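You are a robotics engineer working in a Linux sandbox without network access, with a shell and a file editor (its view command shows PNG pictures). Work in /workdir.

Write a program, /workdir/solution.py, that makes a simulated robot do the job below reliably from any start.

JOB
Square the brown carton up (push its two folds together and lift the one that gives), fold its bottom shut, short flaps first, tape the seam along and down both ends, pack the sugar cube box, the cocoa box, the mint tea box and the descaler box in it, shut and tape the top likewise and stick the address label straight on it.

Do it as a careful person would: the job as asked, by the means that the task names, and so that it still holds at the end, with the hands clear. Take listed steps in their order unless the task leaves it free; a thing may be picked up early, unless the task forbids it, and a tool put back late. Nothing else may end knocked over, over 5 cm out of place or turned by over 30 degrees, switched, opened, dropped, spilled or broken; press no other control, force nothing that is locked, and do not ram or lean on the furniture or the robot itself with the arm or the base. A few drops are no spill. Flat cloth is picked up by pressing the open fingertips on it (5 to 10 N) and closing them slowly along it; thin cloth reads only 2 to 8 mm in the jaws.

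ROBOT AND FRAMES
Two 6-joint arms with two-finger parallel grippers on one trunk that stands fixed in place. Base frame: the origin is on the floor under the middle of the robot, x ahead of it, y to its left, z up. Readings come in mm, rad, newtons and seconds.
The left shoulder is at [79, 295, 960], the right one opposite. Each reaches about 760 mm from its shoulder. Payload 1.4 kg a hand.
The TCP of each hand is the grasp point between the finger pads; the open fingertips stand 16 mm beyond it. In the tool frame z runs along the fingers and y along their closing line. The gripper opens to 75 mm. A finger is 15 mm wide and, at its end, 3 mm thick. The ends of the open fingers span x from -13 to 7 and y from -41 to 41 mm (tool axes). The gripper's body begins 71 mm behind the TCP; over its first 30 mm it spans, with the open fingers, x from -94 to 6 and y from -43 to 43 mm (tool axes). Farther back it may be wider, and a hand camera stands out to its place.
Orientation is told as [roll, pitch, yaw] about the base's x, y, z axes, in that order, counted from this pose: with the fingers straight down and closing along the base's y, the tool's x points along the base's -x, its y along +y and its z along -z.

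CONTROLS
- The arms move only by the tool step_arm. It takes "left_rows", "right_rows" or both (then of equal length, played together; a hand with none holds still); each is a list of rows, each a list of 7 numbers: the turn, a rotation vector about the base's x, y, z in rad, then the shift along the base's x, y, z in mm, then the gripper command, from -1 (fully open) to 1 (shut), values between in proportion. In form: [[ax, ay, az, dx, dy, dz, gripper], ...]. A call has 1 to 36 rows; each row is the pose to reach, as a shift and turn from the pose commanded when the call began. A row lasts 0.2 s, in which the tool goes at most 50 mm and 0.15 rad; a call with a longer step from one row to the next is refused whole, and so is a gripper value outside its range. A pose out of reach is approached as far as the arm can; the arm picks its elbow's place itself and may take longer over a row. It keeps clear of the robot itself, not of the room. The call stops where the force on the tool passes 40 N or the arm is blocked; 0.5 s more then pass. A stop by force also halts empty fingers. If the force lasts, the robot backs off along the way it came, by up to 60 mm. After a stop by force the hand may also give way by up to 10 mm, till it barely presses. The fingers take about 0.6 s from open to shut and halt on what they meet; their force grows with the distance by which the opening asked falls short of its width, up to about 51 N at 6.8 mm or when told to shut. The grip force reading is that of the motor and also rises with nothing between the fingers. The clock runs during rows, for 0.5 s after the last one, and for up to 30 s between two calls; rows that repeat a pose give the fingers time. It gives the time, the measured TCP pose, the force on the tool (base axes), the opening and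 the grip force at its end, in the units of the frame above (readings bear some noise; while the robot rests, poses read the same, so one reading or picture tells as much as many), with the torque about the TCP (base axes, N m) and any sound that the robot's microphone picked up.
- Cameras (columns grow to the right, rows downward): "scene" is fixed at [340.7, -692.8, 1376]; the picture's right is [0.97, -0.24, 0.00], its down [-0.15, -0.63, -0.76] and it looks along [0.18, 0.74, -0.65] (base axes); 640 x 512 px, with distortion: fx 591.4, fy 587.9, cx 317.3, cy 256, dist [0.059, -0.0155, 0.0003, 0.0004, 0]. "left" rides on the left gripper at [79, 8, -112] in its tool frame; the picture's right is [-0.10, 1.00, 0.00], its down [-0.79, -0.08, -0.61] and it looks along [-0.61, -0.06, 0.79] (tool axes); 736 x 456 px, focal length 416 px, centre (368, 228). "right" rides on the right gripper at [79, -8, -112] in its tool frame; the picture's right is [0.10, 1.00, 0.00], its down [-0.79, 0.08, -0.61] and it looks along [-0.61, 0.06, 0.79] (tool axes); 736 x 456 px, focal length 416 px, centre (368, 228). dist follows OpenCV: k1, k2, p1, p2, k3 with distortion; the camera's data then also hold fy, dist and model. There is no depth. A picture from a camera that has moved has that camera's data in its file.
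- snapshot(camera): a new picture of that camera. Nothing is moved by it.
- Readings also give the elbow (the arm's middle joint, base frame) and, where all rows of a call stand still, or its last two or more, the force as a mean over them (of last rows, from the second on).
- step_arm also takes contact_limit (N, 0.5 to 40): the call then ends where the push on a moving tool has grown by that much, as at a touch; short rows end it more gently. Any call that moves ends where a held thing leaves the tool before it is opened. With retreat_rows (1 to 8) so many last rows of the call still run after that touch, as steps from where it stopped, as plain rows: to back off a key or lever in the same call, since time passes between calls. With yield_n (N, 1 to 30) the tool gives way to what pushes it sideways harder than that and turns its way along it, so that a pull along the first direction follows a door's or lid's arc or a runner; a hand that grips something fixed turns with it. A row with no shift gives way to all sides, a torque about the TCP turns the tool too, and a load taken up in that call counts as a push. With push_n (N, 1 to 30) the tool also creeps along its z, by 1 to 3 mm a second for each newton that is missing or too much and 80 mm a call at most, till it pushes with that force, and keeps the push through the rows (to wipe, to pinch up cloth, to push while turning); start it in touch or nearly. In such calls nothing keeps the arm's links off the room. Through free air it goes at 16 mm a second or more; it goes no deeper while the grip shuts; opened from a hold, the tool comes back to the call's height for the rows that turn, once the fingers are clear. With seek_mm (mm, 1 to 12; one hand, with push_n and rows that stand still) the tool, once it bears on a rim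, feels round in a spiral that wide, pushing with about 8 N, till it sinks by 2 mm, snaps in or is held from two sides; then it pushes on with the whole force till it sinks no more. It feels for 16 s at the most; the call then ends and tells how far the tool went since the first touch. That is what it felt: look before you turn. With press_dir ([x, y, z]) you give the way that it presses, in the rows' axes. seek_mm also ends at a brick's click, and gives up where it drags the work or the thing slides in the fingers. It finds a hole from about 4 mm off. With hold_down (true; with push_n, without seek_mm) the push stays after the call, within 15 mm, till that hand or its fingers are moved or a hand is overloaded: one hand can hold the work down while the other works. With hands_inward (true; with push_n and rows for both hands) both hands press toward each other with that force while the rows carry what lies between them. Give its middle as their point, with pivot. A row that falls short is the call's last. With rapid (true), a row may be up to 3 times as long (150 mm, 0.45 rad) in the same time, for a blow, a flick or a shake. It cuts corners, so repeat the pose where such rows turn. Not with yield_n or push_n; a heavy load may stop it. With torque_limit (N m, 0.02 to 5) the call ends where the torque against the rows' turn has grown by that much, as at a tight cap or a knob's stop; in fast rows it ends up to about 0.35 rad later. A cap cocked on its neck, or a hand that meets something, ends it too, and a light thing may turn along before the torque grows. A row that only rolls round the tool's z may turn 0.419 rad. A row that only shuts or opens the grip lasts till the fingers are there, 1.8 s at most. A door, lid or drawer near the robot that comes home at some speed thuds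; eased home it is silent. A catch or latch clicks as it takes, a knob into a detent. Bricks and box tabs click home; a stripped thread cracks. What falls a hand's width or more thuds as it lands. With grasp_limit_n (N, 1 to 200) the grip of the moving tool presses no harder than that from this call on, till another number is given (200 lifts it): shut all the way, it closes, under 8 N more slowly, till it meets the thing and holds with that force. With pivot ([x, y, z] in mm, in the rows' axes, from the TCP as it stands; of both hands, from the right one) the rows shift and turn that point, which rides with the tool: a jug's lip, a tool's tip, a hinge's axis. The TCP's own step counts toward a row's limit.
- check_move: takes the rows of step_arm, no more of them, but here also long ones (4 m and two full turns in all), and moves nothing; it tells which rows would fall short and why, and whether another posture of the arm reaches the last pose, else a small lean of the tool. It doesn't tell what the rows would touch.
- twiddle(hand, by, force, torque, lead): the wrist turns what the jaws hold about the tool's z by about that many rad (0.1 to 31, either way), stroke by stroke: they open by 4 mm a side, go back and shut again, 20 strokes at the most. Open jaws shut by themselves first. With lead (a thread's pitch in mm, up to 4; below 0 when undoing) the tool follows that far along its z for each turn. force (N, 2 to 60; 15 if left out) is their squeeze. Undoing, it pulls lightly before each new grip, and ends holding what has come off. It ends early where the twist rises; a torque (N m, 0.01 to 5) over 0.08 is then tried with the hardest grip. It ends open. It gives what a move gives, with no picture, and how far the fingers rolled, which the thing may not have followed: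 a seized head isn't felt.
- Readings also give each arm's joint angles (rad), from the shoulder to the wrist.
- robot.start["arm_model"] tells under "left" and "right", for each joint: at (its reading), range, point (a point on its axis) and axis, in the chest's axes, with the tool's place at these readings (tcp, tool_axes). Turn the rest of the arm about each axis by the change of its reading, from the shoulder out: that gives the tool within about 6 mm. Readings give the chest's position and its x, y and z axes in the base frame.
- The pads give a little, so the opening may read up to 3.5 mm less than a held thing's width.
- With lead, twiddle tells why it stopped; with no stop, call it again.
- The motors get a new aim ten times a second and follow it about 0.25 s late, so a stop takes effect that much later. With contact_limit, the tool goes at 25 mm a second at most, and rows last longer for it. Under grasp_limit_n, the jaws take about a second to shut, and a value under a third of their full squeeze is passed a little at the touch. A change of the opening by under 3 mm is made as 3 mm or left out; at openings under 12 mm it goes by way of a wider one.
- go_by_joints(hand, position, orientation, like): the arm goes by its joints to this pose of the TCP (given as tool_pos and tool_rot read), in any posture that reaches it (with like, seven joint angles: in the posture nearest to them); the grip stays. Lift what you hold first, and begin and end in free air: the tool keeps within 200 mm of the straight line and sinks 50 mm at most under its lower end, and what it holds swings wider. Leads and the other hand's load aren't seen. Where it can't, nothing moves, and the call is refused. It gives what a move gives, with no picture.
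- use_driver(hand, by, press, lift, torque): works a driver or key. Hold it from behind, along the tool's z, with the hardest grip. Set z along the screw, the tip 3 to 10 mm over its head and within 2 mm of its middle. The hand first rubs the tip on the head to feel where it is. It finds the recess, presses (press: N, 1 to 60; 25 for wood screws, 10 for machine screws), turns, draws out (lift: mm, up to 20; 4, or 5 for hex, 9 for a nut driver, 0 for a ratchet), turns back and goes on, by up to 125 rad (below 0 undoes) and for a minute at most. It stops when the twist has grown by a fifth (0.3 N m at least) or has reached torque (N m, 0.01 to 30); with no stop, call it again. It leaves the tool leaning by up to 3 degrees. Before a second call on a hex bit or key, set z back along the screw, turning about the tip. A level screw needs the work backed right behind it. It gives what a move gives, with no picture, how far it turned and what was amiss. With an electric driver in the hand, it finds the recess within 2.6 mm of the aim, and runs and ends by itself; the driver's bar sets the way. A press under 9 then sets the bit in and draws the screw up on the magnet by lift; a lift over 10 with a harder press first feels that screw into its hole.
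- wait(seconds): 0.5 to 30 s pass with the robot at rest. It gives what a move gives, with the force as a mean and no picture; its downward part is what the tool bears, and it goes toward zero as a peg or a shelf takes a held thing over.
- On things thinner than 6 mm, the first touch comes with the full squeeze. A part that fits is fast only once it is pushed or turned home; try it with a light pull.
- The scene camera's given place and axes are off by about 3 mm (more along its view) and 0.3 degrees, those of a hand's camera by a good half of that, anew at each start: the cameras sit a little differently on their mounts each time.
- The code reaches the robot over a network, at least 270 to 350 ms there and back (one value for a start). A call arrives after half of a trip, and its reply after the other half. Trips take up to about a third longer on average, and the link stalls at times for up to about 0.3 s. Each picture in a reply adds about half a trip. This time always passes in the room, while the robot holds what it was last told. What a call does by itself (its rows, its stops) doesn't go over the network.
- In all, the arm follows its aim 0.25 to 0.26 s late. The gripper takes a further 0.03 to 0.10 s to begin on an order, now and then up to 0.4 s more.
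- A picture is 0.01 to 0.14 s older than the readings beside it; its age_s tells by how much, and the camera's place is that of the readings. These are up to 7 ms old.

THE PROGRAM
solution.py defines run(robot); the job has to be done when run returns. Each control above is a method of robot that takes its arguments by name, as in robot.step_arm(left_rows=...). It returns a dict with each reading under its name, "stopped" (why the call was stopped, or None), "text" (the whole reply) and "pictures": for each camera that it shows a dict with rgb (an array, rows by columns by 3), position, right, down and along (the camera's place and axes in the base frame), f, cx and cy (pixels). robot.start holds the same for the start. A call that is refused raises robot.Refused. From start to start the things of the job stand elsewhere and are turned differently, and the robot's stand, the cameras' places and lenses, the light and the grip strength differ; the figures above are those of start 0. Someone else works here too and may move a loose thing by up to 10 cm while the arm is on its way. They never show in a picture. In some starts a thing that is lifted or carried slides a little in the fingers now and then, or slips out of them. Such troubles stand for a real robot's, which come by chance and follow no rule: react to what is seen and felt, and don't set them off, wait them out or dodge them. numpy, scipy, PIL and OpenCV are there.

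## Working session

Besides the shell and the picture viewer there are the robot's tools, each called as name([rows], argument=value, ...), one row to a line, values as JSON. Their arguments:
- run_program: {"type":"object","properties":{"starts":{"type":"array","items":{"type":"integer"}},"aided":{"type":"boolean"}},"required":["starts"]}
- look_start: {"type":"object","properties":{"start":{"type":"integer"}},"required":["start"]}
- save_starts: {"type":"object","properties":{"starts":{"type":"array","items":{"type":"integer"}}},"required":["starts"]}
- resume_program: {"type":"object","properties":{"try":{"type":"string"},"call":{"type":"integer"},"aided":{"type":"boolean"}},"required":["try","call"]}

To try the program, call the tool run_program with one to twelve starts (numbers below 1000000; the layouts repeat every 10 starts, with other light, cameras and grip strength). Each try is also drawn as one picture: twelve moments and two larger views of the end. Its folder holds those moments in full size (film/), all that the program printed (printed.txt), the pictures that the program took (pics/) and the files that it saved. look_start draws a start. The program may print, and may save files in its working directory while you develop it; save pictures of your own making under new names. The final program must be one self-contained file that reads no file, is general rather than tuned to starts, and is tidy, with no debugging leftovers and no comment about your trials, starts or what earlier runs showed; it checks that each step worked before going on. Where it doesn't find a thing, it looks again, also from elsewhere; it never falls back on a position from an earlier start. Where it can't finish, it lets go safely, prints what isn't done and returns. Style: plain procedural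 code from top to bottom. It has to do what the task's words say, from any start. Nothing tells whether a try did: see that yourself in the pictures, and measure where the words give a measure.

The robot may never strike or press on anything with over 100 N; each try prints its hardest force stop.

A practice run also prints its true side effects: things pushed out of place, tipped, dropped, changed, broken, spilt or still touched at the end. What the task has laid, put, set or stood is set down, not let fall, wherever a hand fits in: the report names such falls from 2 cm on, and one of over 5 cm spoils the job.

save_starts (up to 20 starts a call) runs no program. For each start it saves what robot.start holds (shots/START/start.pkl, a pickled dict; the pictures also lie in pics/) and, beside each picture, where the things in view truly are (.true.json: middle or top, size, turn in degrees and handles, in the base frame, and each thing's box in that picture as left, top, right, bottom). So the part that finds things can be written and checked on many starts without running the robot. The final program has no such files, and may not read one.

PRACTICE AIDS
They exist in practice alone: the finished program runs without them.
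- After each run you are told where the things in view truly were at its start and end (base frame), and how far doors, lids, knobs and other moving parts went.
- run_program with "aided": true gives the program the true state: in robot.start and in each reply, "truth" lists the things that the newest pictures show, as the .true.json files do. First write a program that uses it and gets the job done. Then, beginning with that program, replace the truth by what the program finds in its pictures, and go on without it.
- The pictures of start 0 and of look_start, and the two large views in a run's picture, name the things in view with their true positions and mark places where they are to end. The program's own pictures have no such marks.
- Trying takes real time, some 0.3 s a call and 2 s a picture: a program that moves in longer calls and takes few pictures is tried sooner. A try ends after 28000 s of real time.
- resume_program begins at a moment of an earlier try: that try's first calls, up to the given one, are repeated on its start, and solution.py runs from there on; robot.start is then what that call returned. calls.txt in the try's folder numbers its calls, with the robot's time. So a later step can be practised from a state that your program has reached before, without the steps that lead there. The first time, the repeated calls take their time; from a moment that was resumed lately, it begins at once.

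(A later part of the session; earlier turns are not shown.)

View /workdir/tmp/m.png

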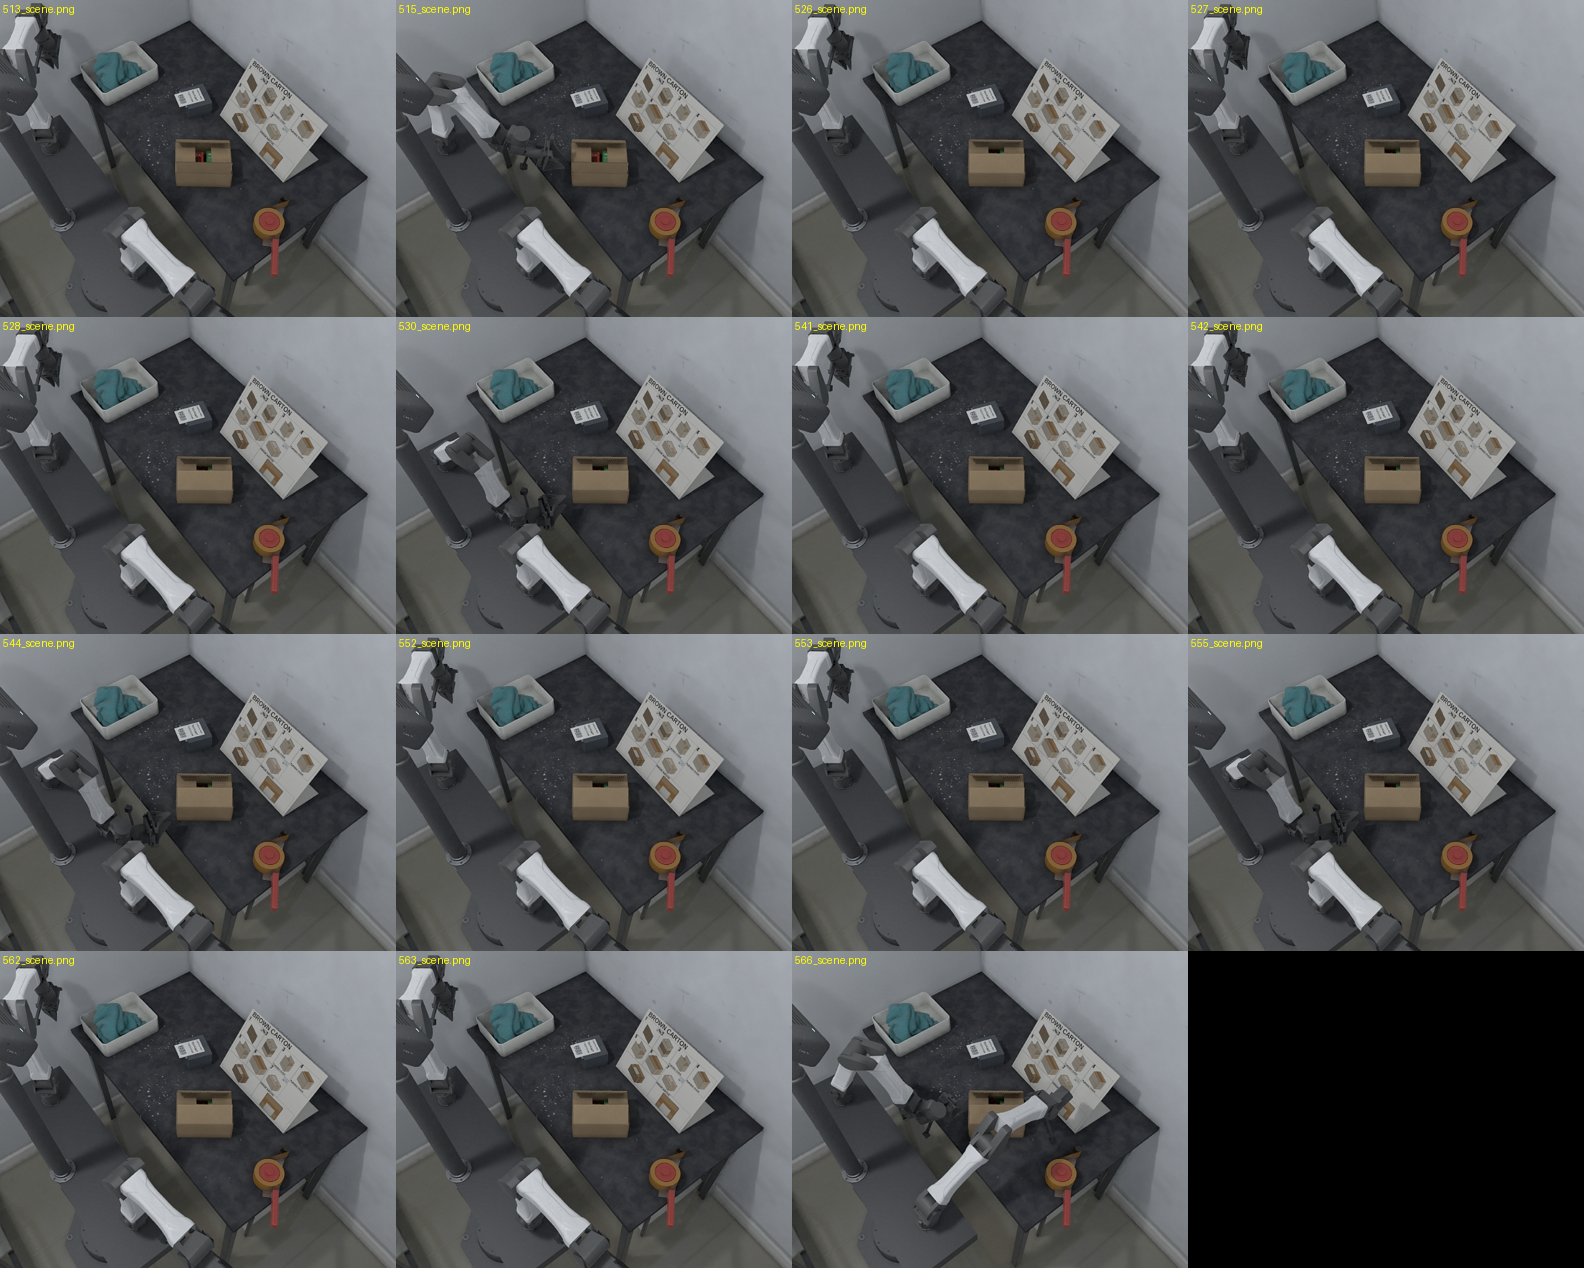

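```bash
cd /workdir; grep -n "^def fit_carton" -B32 -A50 sight.py | cut -c1-260; grep -n "^def slide" -A16 steps.py | cut -c1-240; grep -n "^def middle" -A6 *.py | grep "^core\|^sight\|^steps" | grep -v _v2| cut -c1-240; grep -n "^def placed" -A3 core.py sight.py steps.py | cut -c1-240;  grep -n "^def review" -A8 sight.py steps.py | cut -c1-240; grep -n "^def see_carton" -A26 sight.py | cut -c1-240
```

```text
195-    colour,parts,height=appearance(name); guess=shift(guess,EZ*(height-guess[2,3])); pivot=np.concatenate(parts).mean(0)
196-    def shape(*x): return [ap(slid(guess,*x,pivot),part) for part in parts]
197-    size=np.ptp(np.concatenate(parts),axis=0).max(); step=20 if name=='leaflet' else 9
198-    if name=='label': pictures=[without(p,solids('leaflet')) for p in pictures]
199-    start=search(pictures,colour,shape,span,step,np.linspace(-turn,turn,3+int(turn*size/step/1.5)))
200-    pictures=[behind_things(p,ap(slid(guess,*start,pivot),pivot),name) for p in pictures]
201-    fit=refine(pictures,colour,shape,start,[30,30,0.4],(step*1.2,step/2,3,2))
202-    fill=max(share(p,colour,shape(*fit.x)) for p in pictures)
203-    log('  locate',name,[p['name'] for p in pictures],fit.x,'seen %.2f agree %.2f fill %.2f doubt %.1f'%(fit.seen,fit.agree,fill,doubt(fit)))
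204-    if fit.agree>(0.45 if name in('label','leaflet') else 0.6) and fill>0.45 and fit.seen>0.3 and doubt(fit)<4: return slid(guess,*fit.x,pivot)
205-    return None
206-def hidden(p,points,slabs):
207-    """Which points lie behind one of the slabs in a picture."""
208-    behind=np.zeros(points.shape[:-1],bool)
209-    for s in slabs:
210-        axes=np.linalg.inv(s[[4,2,1]]-s[0]); eye=(p['pose'][:3,3]-s[0])@axes; ray=(points-s[0])@axes-eye+1e-9; a,b=-eye/ray,(1-eye)/ray
211-        behind|=np.minimum(a,b).max(-1)<np.minimum(np.maximum(a,b).min(-1),0.997)
212-    return behind
213-def rims(slabs):
214-    """Points along the three free edges of each of these flaps."""
215-    corners=(slabs[:,[0,2,6,4]]+slabs[:,[1,3,7,5]])/2; t=np.linspace(0.1,0.9,16)[:,None]
216-    return corners[:,:3,None]*(1-t)+corners[:,1:,None]*t
217-def flap_support(p,c,flap,turns):
218-    """For each of these angles of a flap, the length of its rim that a picture bears out less the length that it belies."""
219-    points=rims(np.array([panels(folded(flap,turn,c))[4+flap] for turn in turns])); pixels=project(p,points); others=np.delete(panels(c),4+flap,0)
220-    run=pixels[:,:,-1:]-pixels[:,:,:1]; length=norm(run,axis=3); normals=run[...,::-1]*[1,-1]/length[...,None]
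221-    at=pixels[...,None,:]+normals[...,None,:]*np.array([-2,0,2.])[:,None]; card=lookup(coloured(p,'card'),at).any(-1); at=at.reshape(-1,3,2).astype('f4')
222-    profile=cv2.remap(np.log(balanced(p,0.8).sum(2)+0.6),at[...,0],at[...,1],cv2.INTER_LINEAR); a,b,d=profile.T.reshape(3,*card.shape)
223-    edge=np.minimum(np.maximum(abs(a-d),1.5*(np.minimum(a,d)-b))/0.2,1)*card
224-    near=cv2.polylines(np.zeros(p['open'].shape,'u1'),project(p,rims(others[4:])[:,:,[0,-1]]).reshape(-1,2,2).clip(-5e3,5e3).astype('i4'),False,1,7)
225-    shown=lookup(p['open']&(near==0),pixels)&~hidden(p,points,others)
226-    return (shown*(edge-0.3)*length).mean(2).sum(1)*depth(p,c.frame[:3,3])/p['f']
227:def fit_carton(pictures,c,span,rigid=False):
228-    """Fit a state of the carton to the pictures: its place, its skew unless that is known and, where it stands, its upper flaps."""
229-    loose=[] if lying(c) else [flap for flap in upper_flaps(c) if c.flaps[flap]!=SHUT]; place=ap(c.frame,centre(c))
230-    def state(dx,dy,turn,skew=0.,*bends):
231-        new=carton(slid(c.frame,dx,dy,turn,centre(c)),max(c.skew+skew,0.03),c.flaps); new.flaps[loose[:len(bends)]]+=bends
232-        return new
233-    def shape(*x): return panels(state(*x))
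234-    def cover(x):
235-        """Card within the outline less all else within it, in square mm."""
236-        parts=shape(*x); return sum((paint(p,parts)*weight).sum() for p,weight in zip(pictures,weights))/len(pictures)
237-    pictures=[behind_things(p,place) for p in pictures]
238-    for p in pictures:
239-        if p['name']=='scene': p['open']&=~G.drawings
240-    weights=[(coloured(p,'card')*2.-1)*p['open']*(depth(p,middle()[:3,3])/p['f'])**2 for p in pictures]
241-    x=max(np.zeros(4),np.r_[search(pictures,'card',shape,span,14,np.linspace(-0.7,0.7,15)),0],key=cover); spread=[30,30,0.3,0.002 if rigid else 0.1]
242-    if lying(c) and not rigid: x[3]=max(np.arange(-0.4,0.41,0.1),key=lambda skew: cover([*x[:3],skew])-700*abs(skew))
243-    x=np.r_[refine(pictures,'card',shape,x,spread,(14,7)).x,np.zeros(len(loose))]
244-    for k,flap in enumerate(loose):
245-        bends=np.arange(-0.12,0.13,0.03) if c.flaps[flap]==G.carton.flaps[flap] else np.arange(-1.6,2.3,0.03)-c.flaps[flap]
246-        support=sum(flap_support(p,state(*x),flap,c.flaps[flap]+bends) for p in pictures)
247-        x[4+k]=bends[np.argmax(support-np.minimum(100*abs(bends),20+20*abs(bends)))]
248-        DEV.sup[k]=support
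249-    fit=refine(pictures,'card',shape,x,spread+[0.03]*len(loose),(7,4,2.5))
250-    fit.carton=state(*fit.x); fit.cover=cover(fit.x); fit.good=fit.agree>0.6 and fit.seen>0.35 and doubt(fit)<3
251-    log('  carton',[p['name'] for p in pictures],fit.x[:2],np.degrees(fit.x[2:]),'seen %.2f agree %.2f doubt %.1f cover %.0f'%(fit.seen,fit.agree,doubt(fit),fit.cover))
252-    return fit
253-
254-#### Looking
255-# Where things are first looked for, how far round that, and by how much they may be turned.
256-USUAL={'leaflet':((710,-80),160,0.45),'tape gun':((630,-440),170,0.6),'label':((630,220),170,0.7),**{name:((440,240),240,PI/2) for name in sorted(BOXES,reverse=True)}}
257-def looking(h,target,heading,elevation,distance,row=110,roll=0.):
258-    """Tool pose whose camera has the target in this row, above the fingers."""
259-    along=Rz(heading)@Ry(elevation)@EX; right=Rz(heading)@EY
260-    R=np.c_[right,np.cross(along,right),along]@Rz(roll)@Rx(np.arctan2(row-228,416))
261-    return pose(target-along*distance,R)@inv(mount(h))
262-def overlook(h,target,distance,aside=0.,elevation=1.15):
263-    """A picture of the target from a free pose of a hand, or None where there is none."""
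264-    things=obstacles(); heading=azimuth(target-shoulder(h))+aside
265-    ways=product(np.arange(-1.2,1.21,0.3),np.arange(-0.45,0.31,0.15),(1,1.2,0.85,1.45))
266-    for turn,rise,scale in sorted(ways,key=lambda way: abs(way[0])*0.4+abs(way[1])+abs(way[2]-1)):
267-        M=looking(h,target,heading+turn,elevation+rise,distance*scale)
268-        if room(h,M)>0.1 and M[0,3]>180 and M[2,3]>TABLE+120 and clearances(h,angles(h,M),75,things).min()>25:
269-            travel(**{h:M},openings={h:75}); return snap(h)
270-    return None
271-def glances(h,target,distance):
272-    """Pictures of the surroundings of a place, each from elsewhere."""
273-    for offset,aside,scale in(((0,0),0,1),((0,0),0.7,1.3),((80,0),-0.7,1.3),((-80,80),0,1.3),((-80,-80),0,1.3),((80,80),0,1.3)):
274-        p=overlook(h,target+np.r_[offset,0],distance*scale,aside)
275-        if p is not None: yield p
276-def find(name,scene=None):
277-    """Find a thing in a picture of the scene, or else with a hand's camera."""
229:def slide(N,slack=1.):
230-    """Slide the carton to a place."""
231-    for within in np.array([1,1.3,1.6])*slack:
232-        M=middle(); N=shift(N,EZ*(M[2,3]-N[2,3]))
233-        if alike(M,N,12*within,0.09*within): return
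234-        if G.carton.skew<OPENED: way=skid
235-        elif M[2,3]<TABLE+65 and abs(G.carton.flaps[upper_flaps(G.carton)[0]])<0.25: way=drag
236-        else: way=shove
237-        if way is shove and not lying(G.carton) and min(shove_reach(h,M) for h in SIDE)<1.2: turn_back(M)
238-        expect(placed(blend(middle(),N,0.5)),placed(N)); log(' ',way.__name__,M[:2,3],N[:2,3],np.degrees([azimuth(M[:3,1]),azimuth(N[:3,1])])); way(middle(),N)
239-        review(placed(N))
240-    require(alike(middle(),N,25,0.17),'the carton does not slide to its place')
241-def station(options,ratings):
242-    """Slide the carton to the best of these places, unless it will do where it is."""
243-    present=min(ratings(middle()))
244-    if present>0.7: return
245-    place=best(options,ratings)
sight.py:48:def middle(c=None):
sight.py-49-    """Upright frame in the carton's middle, with y along its long walls toward the robot's left."""
sight.py-50-    c=c or G.carton; y=unit(c.frame[:3,0]*[1,1,0]); y*=np.sign(y[1])
sight.py-51-    return pose(ap(c.frame,centre(c)),np.c_[np.cross(y,EZ),y,EZ])
sight.py-52-def placed(M,c=None):
sight.py-53-    """The carton as it would be with its middle at M."""
sight.py-54-    c=c or G.carton; return carton(M@inv(middle(c))@c.frame,c.skew,c.flaps)
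sight_v126.py:48:def middle(c=None):
sight_v126.py-49-    """Upright frame in the carton's middle, with y along its long walls toward the robot's left."""
sight_v126.py-50-    c=c or G.carton; y=unit(c.frame[:3,0]*[1,1,0]); y*=np.sign(y[1])
sight_v126.py-51-    return pose(ap(c.frame,centre(c)),np.c_[np.cross(y,EZ),y,EZ])
sight_v126.py-52-def placed(M,c=None):
sight_v126.py-53-    """The carton as it would be with its middle at M."""
sight_v126.py-54-    c=c or G.carton; return carton(M@inv(middle(c))@c.frame,c.skew,c.flaps)
sight.py:52:def placed(M,c=None):
sight.py-53-    """The carton as it would be with its middle at M."""
sight.py-54-    c=c or G.carton; return carton(M@inv(middle(c))@c.frame,c.skew,c.flaps)
sight.py-55-def lying(c): return abs(c.frame[2,1])<0.5
steps.py:52:def review(*states):
steps.py-53-    """Get the hands out of the way and see what has become of the carton."""
steps.py-54-    before,G.carton=G.carton,states[0]; park(); G.carton=before; see_carton(*states)
steps.py-55-
steps.py-56-#### Squaring the carton up
steps.py-57-# From this skew on, a hand can get under the raised fold.
steps.py-58-OPENED=rad(13)
steps.py-59-def pin_pose(C,y,z): return tip(ap(C,[30,y,z]),facing(azimuth(C[:3,1])-0.3,0.85,-PI/2))
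steps.py-60-def bend_pose(C,skew,lean,force=0.):
299:def see_carton(*states,span=130,retreat=True):
300-    """Find the carton, which is in one of these states. Where it is hidden and the arms may retreat, look again and from elsewhere."""
301-    def judge(pictures):
302-        fit=max((fit_carton(pictures,c,span,not retreat) for c in states),key=lambda fit: fit.cover+2e4*fit.agree)
303-        if fit.good: G.carton=fit.carton; compare('carton')
304-        return fit.good
305-    if judge([snap('scene')]) or not retreat: return
306-    park(); scene=snap('scene')
307-    if judge([scene]): return
308-    for h in SIDE:
309-        for p in glances(h,ap(states[0].frame,centre(states[0])),450):
310-            if judge([scene,p]): return
311-        park(h)
312-    raise Trouble('the carton is not to be seen')
313-def confirm_carton():
314-    """With the hands about to touch it, check that the carton has not been moved meanwhile."""
315-    scene=snap('scene')
316-    for span in(0,130):
317-        fit=fit_carton([scene],G.carton,span,True); same=alike(middle(fit.carton),middle(),8+3*G.tries,0.07+0.02*G.tries); compare('carton',fit.carton)
318-        if same and fit.agree>0.8 and doubt(fit)<2: return
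319-    require(same or not fit.good and fit.seen<0.5,'the carton is not where it was')
320-def choose_parking(p):
321-    """For each arm, the posture out of the way that hides least of the table from the scene camera."""
322-    table=paint(p,[block((280,-430,TABLE),(660,330,TABLE+150))])
323-    postures=[np.r_[swing,bends,PI/2,0] for swing in(-0.9,-1.4,-0.4) for bends in((0,1.7,1.2),(-0.5,2.1,1.2))]
324-    for h in SIDE: G.park[h]=min(postures,key=lambda q: (arm_shadow(p,h,q)&table).sum()+400*abs(q[0]+0.9))
325-def survey():
```

```bash
cd /workdir && sed -n 225,345p sight.py
```

```text
    shown=lookup(p['open']&(near==0),pixels)&~hidden(p,points,others)
    return (shown*(edge-0.3)*length).mean(2).sum(1)*depth(p,c.frame[:3,3])/p['f']
def fit_carton(pictures,c,span,rigid=False):
    """Fit a state of the carton to the pictures: its place, its skew unless that is known and, where it stands, its upper flaps."""
    loose=[] if lying(c) else [flap for flap in upper_flaps(c) if c.flaps[flap]!=SHUT]; place=ap(c.frame,centre(c))
    def state(dx,dy,turn,skew=0.,*bends):
        new=carton(slid(c.frame,dx,dy,turn,centre(c)),max(c.skew+skew,0.03),c.flaps); new.flaps[loose[:len(bends)]]+=bends
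        return new
    def shape(*x): return panels(state(*x))
    def cover(x):
        """Card within the outline less all else within it, in square mm."""
        parts=shape(*x); return sum((paint(p,parts)*weight).sum() for p,weight in zip(pictures,weights))/len(pictures)
    pictures=[behind_things(p,place) for p in pictures]
    for p in pictures:
        if p['name']=='scene': p['open']&=~G.drawings
    weights=[(coloured(p,'card')*2.-1)*p['open']*(depth(p,middle()[:3,3])/p['f'])**2 for p in pictures]
    x=max(np.zeros(4),np.r_[search(pictures,'card',shape,span,14,np.linspace(-0.7,0.7,15)),0],key=cover); spread=[30,30,0.3,0.002 if rigid else 0.1]
    if lying(c) and not rigid: x[3]=max(np.arange(-0.4,0.41,0.1),key=lambda skew: cover([*x[:3],skew])-700*abs(skew))
    x=np.r_[refine(pictures,'card',shape,x,spread,(14,7)).x,np.zeros(len(loose))]
    for k,flap in enumerate(loose):
        bends=np.arange(-0.12,0.13,0.03) if c.flaps[flap]==G.carton.flaps[flap] else np.arange(-1.6,2.3,0.03)-c.flaps[flap]
        support=sum(flap_support(p,state(*x),flap,c.flaps[flap]+bends) for p in pictures)
        x[4+k]=bends[np.argmax(support-np.minimum(100*abs(bends),20+20*abs(bends)))]
        DEV.sup[k]=support
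    fit=refine(pictures,'card',shape,x,spread+[0.03]*len(loose),(7,4,2.5))
    fit.carton=state(*fit.x); fit.cover=cover(fit.x); fit.good=fit.agree>0.6 and fit.seen>0.35 and doubt(fit)<3
    log('  carton',[p['name'] for p in pictures],fit.x[:2],np.degrees(fit.x[2:]),'seen %.2f agree %.2f doubt %.1f cover %.0f'%(fit.seen,fit.agree,doubt(fit),fit.cover))
    return fit

#### Looking
# Where things are first looked for, how far round that, and by how much they may be turned.
USUAL={'leaflet':((710,-80),160,0.45),'tape gun':((630,-440),170,0.6),'label':((630,220),170,0.7),**{name:((440,240),240,PI/2) for name in sorted(BOXES,reverse=True)}}
def looking(h,target,heading,elevation,distance,row=110,roll=0.):
    """Tool pose whose camera has the target in this row, above the fingers."""
    along=Rz(heading)@Ry(elevation)@EX; right=Rz(heading)@EY
    R=np.c_[right,np.cross(along,right),along]@Rz(roll)@Rx(np.arctan2(row-228,416))
    return pose(target-along*distance,R)@inv(mount(h))
def overlook(h,target,distance,aside=0.,elevation=1.15):
    """A picture of the target from a free pose of a hand, or None where there is none."""
    things=obstacles(); heading=azimuth(target-shoulder(h))+aside
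    ways=product(np.arange(-1.2,1.21,0.3),np.arange(-0.45,0.31,0.15),(1,1.2,0.85,1.45))
    for turn,rise,scale in sorted(ways,key=lambda way: abs(way[0])*0.4+abs(way[1])+abs(way[2]-1)):
        M=looking(h,target,heading+turn,elevation+rise,distance*scale)
        if room(h,M)>0.1 and M[0,3]>180 and M[2,3]>TABLE+120 and clearances(h,angles(h,M),75,things).min()>25:
            travel(**{h:M},openings={h:75}); return snap(h)
    return None
def glances(h,target,distance):
    """Pictures of the surroundings of a place, each from elsewhere."""
    for offset,aside,scale in(((0,0),0,1),((0,0),0.7,1.3),((80,0),-0.7,1.3),((-80,80),0,1.3),((-80,-80),0,1.3),((80,80),0,1.3)):
        p=overlook(h,target+np.r_[offset,0],distance*scale,aside)
        if p is not None: yield p
def find(name,scene=None):
    """Find a thing in a picture of the scene, or else with a hand's camera."""
    place,span,turn=USUAL[name]; guess=G.things.get(name,pose([*place,TABLE])); h='right' if name in('tape gun','leaflet') else 'left'
    target=ap(guess,np.concatenate(appearance(name)[1]).mean(0)); scene=scene or snap('scene'); M=locate(name,[scene],guess,span,turn)
    if M is None and name=='tape gun': span,turn=span+50,PI; M=locate(name,[scene],guess,span,turn)
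    if M is None:
        for p in glances(h,target,350):
            M=locate(name,[p],guess,span,turn)
            if M is not None: break
    require(M is not None,f'the {name} is not to be seen'); G.things[name]=M; compare(name)
def spot(name,h):
    """Take a thing's place anew from a hand close over it. It must still be about where it was."""
    M=locate(name,[snap(h)],G.things[name],20,0.2); G.sought=name
    require(M is not None and alike(M,G.things[name],25,0.25),f'the {name} is not where it was'); G.things[name]=M; compare(name)
def inspect(name,h,point,distance):
    """Take a thing's place anew from a hand's camera that looks at a point of it."""
    for _ in range(3):
        before=G.things[name]; p=overlook(h,ap(before,point),distance); require(p is not None,f'the {name} is out of reach')
        M=locate(name,[p],before,60,0.45)
        if M is None: park(h); find(name); continue
        G.things[name]=M; compare(name)
        if norm(ap(M,point)-ap(before,point))<40: return
    raise Trouble(f'the {name} is not to be seen from near')
def see_carton(*states,span=130,retreat=True):
    """Find the carton, which is in one of these states. Where it is hidden and the arms may retreat, look again and from elsewhere."""
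    def judge(pictures):
        fit=max((fit_carton(pictures,c,span,not retreat) for c in states),key=lambda fit: fit.cover+2e4*fit.agree)
        if fit.good: G.carton=fit.carton; compare('carton')
        return fit.good
    if judge([snap('scene')]) or not retreat: return
    park(); scene=snap('scene')
    if judge([scene]): return
    for h in SIDE:
        for p in glances(h,ap(states[0].frame,centre(states[0])),450):
            if judge([scene,p]): return
        park(h)
    raise Trouble('the carton is not to be seen')
def confirm_carton():
    """With the hands about to touch it, check that the carton has not been moved meanwhile."""
    scene=snap('scene')
    for span in(0,130):
        fit=fit_carton([scene],G.carton,span,True); same=alike(middle(fit.carton),middle(),8+3*G.tries,0.07+0.02*G.tries); compare('carton',fit.carton)
        if same and fit.agree>0.8 and doubt(fit)<2: return
    require(same or not fit.good and fit.seen<0.5,'the carton is not where it was')
def choose_parking(p):
    """For each arm, the posture out of the way that hides least of the table from the scene camera."""
    table=paint(p,[block((280,-430,TABLE),(660,330,TABLE+150))])
    postures=[np.r_[swing,bends,PI/2,0] for swing in(-0.9,-1.4,-0.4) for bends in((0,1.7,1.2),(-0.5,2.1,1.2))]
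    for h in SIDE: G.park[h]=min(postures,key=lambda q: (arm_shadow(p,h,q)&table).sum()+400*abs(q[0]+0.9))
def survey():
    """Find the flat carton and all the other things."""
    park(); p=snap('scene'); G.drawings=np.zeros_like(p['open']); G.things.clear()
    see_carton(G.carton,span=200); G.carton=flat(G.carton.frame); balance(p,G.carton)
    for name in USUAL: find(name,p)
    G.homes=dict(G.things); G.table_front=np.concatenate([panels(G.carton),*map(solids,BOXES)])[...,0].min()
    G.things['beyond the boxes']=pose([0,max(G.things[name][1,3] for name in BOXES)+95,TABLE])
    drawn=coloured(p,'card')&(paint(p,solids('leaflet'))>0)
    G.drawings=cv2.dilate(drawn.astype('u1'),np.ones((5,5),'u1'))>0
def balance(p,c):
    """Set a camera's colours by the card."""
    G.gains[p['name']]=CARD_COLOUR/np.median(p['rgb'][(paint(p,panels(c))>0)&p['open']],0)

#### Calibration
# Expected size of an arm's errors: six joint offsets, then shift and turn of its base and of its camera.
ARM_SPREAD=np.array([2.5,6,6,8,6,8,10,5,4,1.5,3,1.5,2,2,3,0.8,0.8,0.8])
SCENE_SPREAD=np.array([3,3,6,1,1,1])
def aloft(h,q):
    """Whether a hand is well above all that stands on the table, and over the middle of it."""
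    points=ap(forward(h,q),np.concatenate(hand_parts(75)))
    return points[:,2].min()>TABLE+100 and 170<points[:,0].min() and points[:,0].max()<630 and (points[:,1]*SIDE[h]).min()>-280
```

```bash
cd /workdir && sed -n 1,260p steps.py
```

```text
#### Choosing places and postures
def best(options,ratings):
    """The first of the options whose ratings all reach 1, or else the one whose worst rating is highest."""
    top,choice=-np.inf,None
    for option in options:
        worst=1.; DEV.k=0
        for rating in ratings(option):
            DEV.k+=1
            if rating<worst: DEV.w=DEV.k
            worst=min(worst,rating)
            if worst<top+0.04: break
        else: top,choice=worst,option; DEV.at=vars(DEV).get('w')
        if top>0.95: break
    log('  best of rated %.2f'%top,'@%s'%DEV.at,ratings.__qualname__)
    return choice
def surroundings(*spared):
    """Points of all the things but the carton."""
    return cloud([part for name in G.things if name not in spared for part in solids(name)],15)
def reachable(h,*poses):
    margin=room(h,*poses); return margin/0.12 if margin>0.02 else margin-9
def fitness(h,w,poses,points):
    """Ratings of how far a hand in these poses is within reach, and how far from the points and the table."""
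    for M in poses:
        yield reachable(h,M); yield min(hand_gaps(M,w,points).min(),hand_height(M,w)+4)/12
def spaced(slabs,points,gap=15): return(slab_gap(points,[s])/gap for s in slabs)
def places(x,y,z,headings):
    """Frames for the carton's middle round a place, the nearest first; the headings of its length are in degrees."""
    grid=product(range(-75,76,15),range(-90,91,15),range(len(headings)))
    for dx,dy,k in sorted(grid,key=lambda at: np.hypot(at[0],at[1])+12*at[2]):
        if x+dx>G.table_front+60: yield pose([x+dx,y+dy,z],Rz(rad(headings[k]-90)))
def ways(stages):
    """Each hand's list of poses, from stages that each give the poses of both."""
    stages=list(stages); return {h:[stage[h] for stage in stages] for h in SIDE}
def expect(*states):
    """Note what may become of the carton in this step."""
    G.outcomes=list(states)
def hold(h,name,grasp,balls):
    """Note that a hand has a thing, with this pose in the thing's frame."""
    G.held[h]=SimpleNamespace(name=name,grasp=grasp,source=G.things.pop(name)); G.load[h]=np.c_[ap(inv(grasp),balls[:,:3]),balls[:,3]]; G.sought=None
def release(h):
    G.held[h]=None; G.load[h]=np.zeros((0,4)); G.weight[h]=(0,None)
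def lay(h,place):
    """Set down on the table what a hand holds."""
    name=G.held[h].name; P=place@G.held[h].grasp
    travel(**{h:shift(P,EZ*45)}); move(12,**{h:shift(P,EZ*20)})
    # A thing that has slid in the fingers meets the table early; in a light grip it turns back as it is lowered.
    if miss(h)[2]>9: grip(h,0,grasp_limit_n=10)
    else: settle(h)
    move(5,**{h:shift(P,EZ*3)}); release(h); G.things[name]=place; move(4,hold=2,**{h:P})
    grip(h,min(75,width(h)+28),grasp_limit_n=200); G.trim[h]=np.zeros(6); move(15,**{h:toward(h,P,EZ*70)})
def review(*states):
    """Get the hands out of the way and see what has become of the carton."""
    before,G.carton=G.carton,states[0]; park(); G.carton=before; see_carton(*states)

#### Squaring the carton up
# From this skew on, a hand can get under the raised fold.
OPENED=rad(13)
def pin_pose(C,y,z): return tip(ap(C,[30,y,z]),facing(azimuth(C[:3,1])-0.3,0.85,-PI/2))
def bend_pose(C,skew,lean,force=0.):
    """The right hand on the raised fold or, once that is upright, on the wall under it."""
    low=np.clip((PI/2-skew)/0.3,0,1); along=np.array([np.cos(skew),0,np.sin(skew)]); normal=np.cross(EY,along)
    place=[105,-15,CARD]+(along*150+[6,0,-20])*low+(along*128+normal*6)*(1-low)
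    return press('right',tip(ap(C,place),Rz(azimuth(C[:3,1]))@Rx(0.1)@Ry(-lean)@DOWN),C[:3,:3]@normal*-force)
def square_place():
    """Where the carton can be opened, bent over and picked up, as a frame of its front wall."""
    points=surroundings()
    def ratings(M):
        C=M@pose([0,0,0],Rz(-PI/2))
        yield from fitness('left',0,[pin_pose(C,*at) for at in((-165,55),(-135,14),(-112,3))],points); yield reachable('left',press('left',pin_pose(C,-112,3),-EZ*9))
        yield from fitness('right',0,[shift(bend_pose(C,rad(31),0.4),C[:3,0]*15)],points)
        for skew in(31,90,138): yield from spaced(panels(carton(C,rad(skew),np.zeros(8))),points)
        for h in SIDE: yield from fitness(h,36,[clamp_pose(h,shift(M,EZ*78),0,GRAB[False],20)],points)
        yield fold_lean('left',points,(C,FOLD_EXIT['left']))[1]
    return best(places(495,-35,TABLE,[90,82,98]),ratings)@pose([0,0,0],Rz(-PI/2))
# The edge of the shut fingertips that meets a fold of the flat carton.
LEADING={h:np.array([-3,-3.3*SIDE[h],16]) for h in SIDE}
# The hands slant, so that only that edge touches.
FOLD_TILT={'left':0.5,'right':0.35}
def fold_pose(h,C,u,z,lean,inward=0.,down=0.):
    """A hand with that edge at (u, z) in the frame of the front wall."""
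    M=tip(ap(C,[u,0,z]),C[:3,:3]@Rz(PI/2)@Rx(-SIDE[h]*FOLD_TILT[h])@Ry(-lean)@DOWN,LEADING[h])
    return press(h,M,C[:3,0]*inward*SIDE[h]-EZ*down,LEADING[h])
# Where each hand has that edge on its way to the flat carton's fold, and how hard it pushes there.
FOLD_WAY={'left':((-113,90,0),(-112,3,0),(-105,3,19)),'right':((263,90,0),(262,2,0),(254,35,0),(255,9,19))}
FOLD_EXIT={'left':((-107,3,12),(-135,60,0)),'right':((115,145,5),(200,150,0))}
def fold_lean(h,points,*parts):
    """How far a hand best leans its fingers at a fold, and how well that will do. Each part is a frame of the front wall with stages in it."""
    def ratings(lean):
        for C,stages in parts:
            for *at,force in stages:
                yield reachable(h,fold_pose(h,C,*at,lean,force))/1.2; yield (hand_gaps(fold_pose(h,C,*at,lean),0,points).min()+2)/12
    lean=best(np.arange(0,0.8,0.05),ratings); return lean,min(ratings(lean))
def fold_leans(C,goal,points):
    """The lean of the left hand, and of the right one at first and at last, each with its rating."""
    yield fold_lean('left',points,(C,FOLD_WAY['left']),(goal,FOLD_EXIT['left']))
    yield fold_lean('right',points,(C,FOLD_WAY['right'])); yield fold_lean('right',points,(goal,FOLD_EXIT['right']))
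def take_folds(goal):
    """Set the fingertips against both folds of the flat carton, which is to go to a goal as it opens.

    The left hand rests on the table. The carton only gives where the right one meets the upper of its two layers.
    Returns a function for the poses of both hands on that way, and the height of the right hand's tip.
    """
    C=G.carton.frame; left,early,late=(lean for lean,_ in fold_leans(C,goal,surroundings()))
    def beside(gap,low,high): return {'left':fold_pose('left',C,-105-gap,low,left),'right':fold_pose('right',C,255+gap,high,early)}
    def found(h): return ap(inv(C)@here(h),LEADING[h])
    travel({'left':0,'right':0},**beside(8,90,90)); confirm_carton(); move(15,**beside(8,15,14)); settle('left','right')
    move(4,hold=1,**beside(7,10*left-15,10*early-10)); low=found('left')[2]; wanted=found('right')[2]+G.rise; high=wanted; log('  table',low,wanted,left,early)
    def both(gone,u,z,inward,down=0.):
        frame=blend(C,goal,gone); weight=2+inward/5*(gone==0)
        return {'left':fold_pose('left',frame,-105,low,left,inward+2*(gone>0),weight),'right':fold_pose('right',frame,u,z,early+(late-early)*gone,inward,down)}
    def right(*stages): move(4,hold=1,right=[both(0,*stage)['right'] for stage in stages])
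    move(4,left=[fold_pose('left',C,-112,low,left,0,3),both(0,255,high,1)['left']])
    for _ in range(8):
        # Coming from below each time, the joints' friction acts alike.
        right((263,high-8,0),(263,high,0)); right((255,high,3)); u,_,z=found('right'); log('  contact',u,z-wanted,found('left')[0])
        if u-found('left')[0]<346: wanted=min(wanted,z-2)
        if abs(z-wanted)<1.2: break
        right((255,high,0),(263,high,0)); high+=wanted-z
    else: raise Trouble('the right hand does not find its fold')
    move(6,hold=1,**both(0,255,high,6)); check_folds(344); return both,high
def check_folds(least):
    """The distance between the fingertips, which tells whether they still have the folds between them."""
    span=norm(ap(here('left'),TIP)-ap(here('right'),TIP)); log('  folds',span); G.rise-=span<least
    require(span>least,'the fingers slipped over the folds'); return span
def leave_folds(goal):
    out=goal[:3,0]*15
    move(15,left=[toward('left',G.aim['left'],d) for d in(EZ*3-out,EZ*100-out*1.6)],right=[toward('right',G.aim['right'],out+EZ*z) for z in(5,90)])
def skid_spot(h,M): return ap(M,[0,SIDE[h]*95,0])*[1,1,0]+EZ*(TABLE+3*CARD)
def skid_pose(h,M,z=0.,force=(0,0,0)): return press(h,tip(skid_spot(h,M)+EZ*z,facing(-0.6*SIDE[h],0.5),NAIL),force,NAIL)
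def skid(M,N):
    """Press the fingertips on the flat carton and slide it."""
    down=-EZ*6; pull={h:unit(skid_spot(h,N)-skid_spot(h,M))*3.3 for h in SIDE}
    travel({'left':30,'right':30},**{h:toward(h,skid_pose(h,M),EZ*50) for h in SIDE}); confirm_carton()
    move(12,**{h:skid_pose(h,M,10) for h in SIDE}); settle('left','right'); move(6,hold=1,**{h:[skid_pose(h,M),skid_pose(h,M,0,down)] for h in SIDE})
    move(8,hold=1,**{h:[skid_pose(h,blend(M,N,t),0,down+pull[h]) for t in np.linspace(0,1,6)] for h in SIDE})
    move(8,**{h:[skid_pose(h,N,0,down),skid_pose(h,N),toward(h,skid_pose(h,N),EZ*50)] for h in SIDE})
def lift_fold(goal,force):
    """Push the two folds together, lift the one that gives, and take the opening carton to the goal."""
    expect(*[carton(frame,rad(31),np.zeros(8)) for frame in(goal,G.carton.frame)]); both,high=take_folds(goal)
    def lifted(lift,force): return both(0,255-lift**2/500,high+lift,force,force*lift/360)
    def opened(skew,force,gone,under):
        at=np.array([107+150*np.cos(rad(skew)),1+150*np.sin(rad(skew))-under]); return both(gone,*at,*force*unit(at+[105,0]))
    move(12,hold=1,**lifted(0,force)); span=check_folds(328); move(5,hold=1,**lifted(42,force)); check_folds(322)
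    move(10,**ways([opened(25,10,0,4),opened(35,7,0,5)]))
    if check_folds(315)>span+4:
        move(8,**ways(lifted(*at) for at in((42,6),(0,5),(0,0)))); leave_folds(G.carton.frame); G.rise+=1; log('  FLAT')
    else:
        for stage in((45,6,.3,6),(55,6,1,7),(70,5,1,10),(84,5,1,14)): move(10,**opened(*stage))
        move(12,**ways(opened(skew,force,1,under) for skew,force,under in((65,2,10),(50,1,8),(38,0,6),(32,0,3)))); leave_folds(goal)
    review(*G.outcomes,G.carton,flat(goal))
def open_folds():
    """Slide the flat carton to where both hands can get at its folds, and open it."""
    goal=square_place(); points=surroundings(); force=19
    def pushable(M):
        C=placed(M).frame; yield from spaced(panels(placed(M)),points,8)
        for h,(lean,rating) in zip(SIDE,fold_leans(C,goal,points)):
            yield rating
            # The arms push hardest across their own length.
            if rating>0: yield 7-6*flex(h,fold_pose(h,C,*FOLD_WAY[h][-1][:2],lean),C[:3,0]*force,LEADING[h])[1]
    for _ in range(3):
        if G.carton.skew>OPENED: return
        G.carton=flat(G.carton.frame); station(places(*ap(goal,[90,0,0])[:2],middle()[2,3],[90,82,98,74]),pushable); lift_fold(goal,force)
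    require(G.carton.skew>OPENED,'the carton stays flat')
def overbend():
    """Pin the carton by a flap and hold it bent well past square, so that it springs back to square."""
    if G.carton.skew<OPENED: open_folds()
    C,skew=G.carton.frame,G.carton.skew
    if skew>rad(83): return
    expect(carton(C,PI/2,np.zeros(8))); skews=np.linspace(skew,rad(142 if skew<rad(60) else 148),10)
    def clear(skew,lean,up): return shift(bend_pose(C,skew,lean),C[:3,0]*15+EZ*up)
    def ratings(lean):
        for P in[clear(skew,lean,0),clear(skew,lean,60),clear(rad(70),lean,60)]+[bend_pose(C,a,lean) for a in skews]: yield reachable('right',P)
    lean=best(np.arange(0.1,0.9,0.05),ratings); pins=[pin_pose(C,*at) for at in((-165,55),(-135,14),(-112,8),(-112,3))]
    travel({'left':0,'right':0},left=pins[0],right=clear(skew,lean,60)); confirm_carton()
    move(12,left=pins[1],right=clear(skew,lean,0)); settle('left'); move(6,left=pins[2:]); move(12,hold=2,left=press('left',pins[3],-EZ*9))
    way=[bend_pose(C,a,lean,min(4,(a-skew)*5)) for a in skews]
    move(10,hold=1,right=way[:5]); move(10,hold=2,right=way[5:]); wait(20)
    back=[bend_pose(C,a,lean) for a in np.linspace(skews[-1],rad(70),7)]
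    move(12,right=back+[clear(rad(70),lean,60)]); move(12,left=pins[2::-1])
    review(*G.outcomes,G.carton); require(abs(G.carton.skew-PI/2)<rad(8) or G.carton.skew>PI/2,'the carton is not square')

#### Moving the carton
SHOVE_POSTURES=np.array(list(product(np.outer([1,-1],np.arange(0.6,1.3,0.1)).ravel(),np.arange(0.45,1.2,0.12))))
def shove_point(h,half=108):
    """Where a hand presses on its wall. The left one rides up and would shear the lying carton, so it starts lower."""
    return np.array([0,SIDE[h]*half,8-6*SIDE[h] if middle()[2,3]>TABLE+65 else 28])
def shove_pose(h,M,posture,force=0.,off=0.,half=108):
    normal=M[:3,1]*SIDE[h]; R=facing(azimuth(-normal)+posture[0]*SIDE[h],posture[1])
    return press(h,touch(ap(M,shove_point(h,half))+normal*off,normal,R),-normal*force)
def shove_reach(h,M,postures=SHOVE_POSTURES):
    return max(reachable(h,shove_pose(h,M,posture,7),shove_pose(h,M,posture,0,25)) for posture in postures)
def shove_postures(h,M,N,half):
    """Heading and tilt with which a hand presses on a wall of the carton, at M and at N. Its fingertips only grip aslant."""
    points=surroundings(); walls=ap(inv(M),cloud(panels(G.carton),10)); walls=walls[norm(walls-shove_point(h,half),axis=1)>30]
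    def ratings(A,posture):
        away,on,pressing=(shove_pose(h,A,posture,*how,half) for how in((0,25),(0,0),(7,0)))
        yield (abs(posture[0])-0.5)/0.2
        yield from fitness(h,0,[away,on],points); yield reachable(h,pressing); yield hand_gaps(inv(A)@on,0,walls).min()/6
    options=sorted(SHOVE_POSTURES,key=lambda posture: abs(posture[0])/2-posture[1]-np.sign(posture[0]))
    last=best(options,lambda posture: ratings(N,posture))
    def on_the_way(first): return(rating for t in(0,0.25,0.5,0.75) for rating in ratings(blend(M,N,t),first*(1-t)+last*t))
    return best(options,on_the_way),last
def shove(M,N,half=108):
    """Slide the carton between the two hands, which press on the walls that stand this far to either side of M."""
    ends={h:shove_postures(h,M,N,half) for h in SIDE}
    def at(h,t,force=0.,off=0.): return shove_pose(h,blend(M,N,t),ends[h][0]*(1-t)+ends[h][1]*t,force,off,half)
    def both(*stages): return {h:[at(h,*stage) for stage in stages] for h in SIDE}
    travel({'left':0,'right':0},**{h:at(h,0,0,25) for h in SIDE}); confirm_carton()
    move(12,**both((0,0,8))); settle('left','right'); move(5,hold=1,**both((0,),(0,7)))
    move(8,hold=1,**both(*[(t,7) for t in np.linspace(0.1,1,10)])); move(8,**both((1,),(1,0,25)))
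def turn_back(M):
    """Turn the standing carton by its long walls, to bring its end walls within reach."""
    quarter=-np.sign(azimuth(M[:3,0]))*PI/2; turned=placed(slid(M,0,0,quarter/4))
    expect(turned); shove(slid(M,0,0,quarter),slid(M,0,0,quarter*1.25),78); review(turned)
def drag(M,N):
    """Slide the open carton by its near long flap."""
    def at(A,R,back=0.): return A@pose([-76.6,0,100],R)@pose([0,0,-back])
    points=surroundings(); walls=cloud(np.delete(panels(G.carton),4+upper_flaps(G.carton)[0],0))
    postures=[('left',facing(-PI/2,tilt)) for tilt in(0.8,0.7,0.6,0.9)]+[('right',facing(s*PI/2,tilt)) for tilt in(0.1,0.3,-0.2,0.5,-0.4) for s in(1,-1)]
    def ratings(posture):
        h,R=posture; yield from fitness(h,50,(at(A,R,back) for A in(N,M) for back in(70,0)),points); yield hand_gaps(at(M,R),50,walls).min()/8
    h,R=best(sorted(postures,key=lambda posture: posture[0],reverse=bool(G.tries%2)),ratings); log('  drag',h)
    park(OTHER[h]); travel({h:50},**{h:at(M,R,70)}); confirm_carton()
    move(12,**{h:at(M,R,58)}); settle(h); move(10,**{h:at(M,R)}); settle(h); pinch_card(h)
    pull=unit(N[:3,3]-M[:3,3]+1e-6)*(3.2-0.65*len(set(BOXES)&set(G.things)))
    move(6,0.04,1,**{h:[press(h,at(blend(M,N,t),R),pull) for t in np.linspace(0.1,1,10)]}); move(6,hold=1,**{h:at(N,R)})
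    grip(h,30); move(12,**{h:at(N,R,70)})
def slide(N,slack=1.):
    """Slide the carton to a place."""
    for within in np.array([1,1.3,1.6])*slack:
        M=middle(); N=shift(N,EZ*(M[2,3]-N[2,3]))
        if alike(M,N,12*within,0.09*within): return
        if G.carton.skew<OPENED: way=skid
        elif M[2,3]<TABLE+65 and abs(G.carton.flaps[upper_flaps(G.carton)[0]])<0.25: way=drag
        else: way=shove
        if way is shove and not lying(G.carton) and min(shove_reach(h,M) for h in SIDE)<1.2: turn_back(M)
        expect(placed(blend(middle(),N,0.5)),placed(N)); log(' ',way.__name__,M[:2,3],N[:2,3],np.degrees([azimuth(M[:3,1]),azimuth(N[:3,1])])); way(middle(),N)
        review(placed(N))
    require(alike(middle(),N,25,0.17),'the carton does not slide to its place')
def station(options,ratings):
    """Slide the carton to the best of these places, unless it will do where it is."""
    present=min(ratings(middle()))
    if present>0.7: return
    place=best(options,ratings)
    if min(ratings(place))>present+0.15: slide(place)
    if min(ratings(middle()))<min(0,min(ratings(place))-0.3): slide(place,0.4)
# Where the hands clamp the end walls: to turn the carton on to its flaps, and to lay it down again.
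GRAB={False:(-22,46),True:(-62,15)}
def clamp_pose(h,M,turned,grab,out=0.,force=0.):
    """An open hand flat on an end wall of the carton, which has been turned over by so much."""
    s=SIDE[h]; angle=rad(100); lean=np.arcsin(min(np.sin(rad(24)),0.215/-np.cos(angle+turned)))
    R=M[:3,:3]@Ry(angle-PI)@Rx(-s*(PI/2-lean))@Rz(s*PI/2)@DOWN
    return press(h,tip(ap(M,[grab[0],s*(108+out),grab[1]]),R,NAIL),-M[:3,1]*s*force)
def tumble_way(M,N):
    """The carton's frames and turns as it is lifted at M, turned a quarter away from the robot, and set down at N.

    It goes sideways early, as the arms have least reach in the second half of the turn.
    """
    way=[]
```

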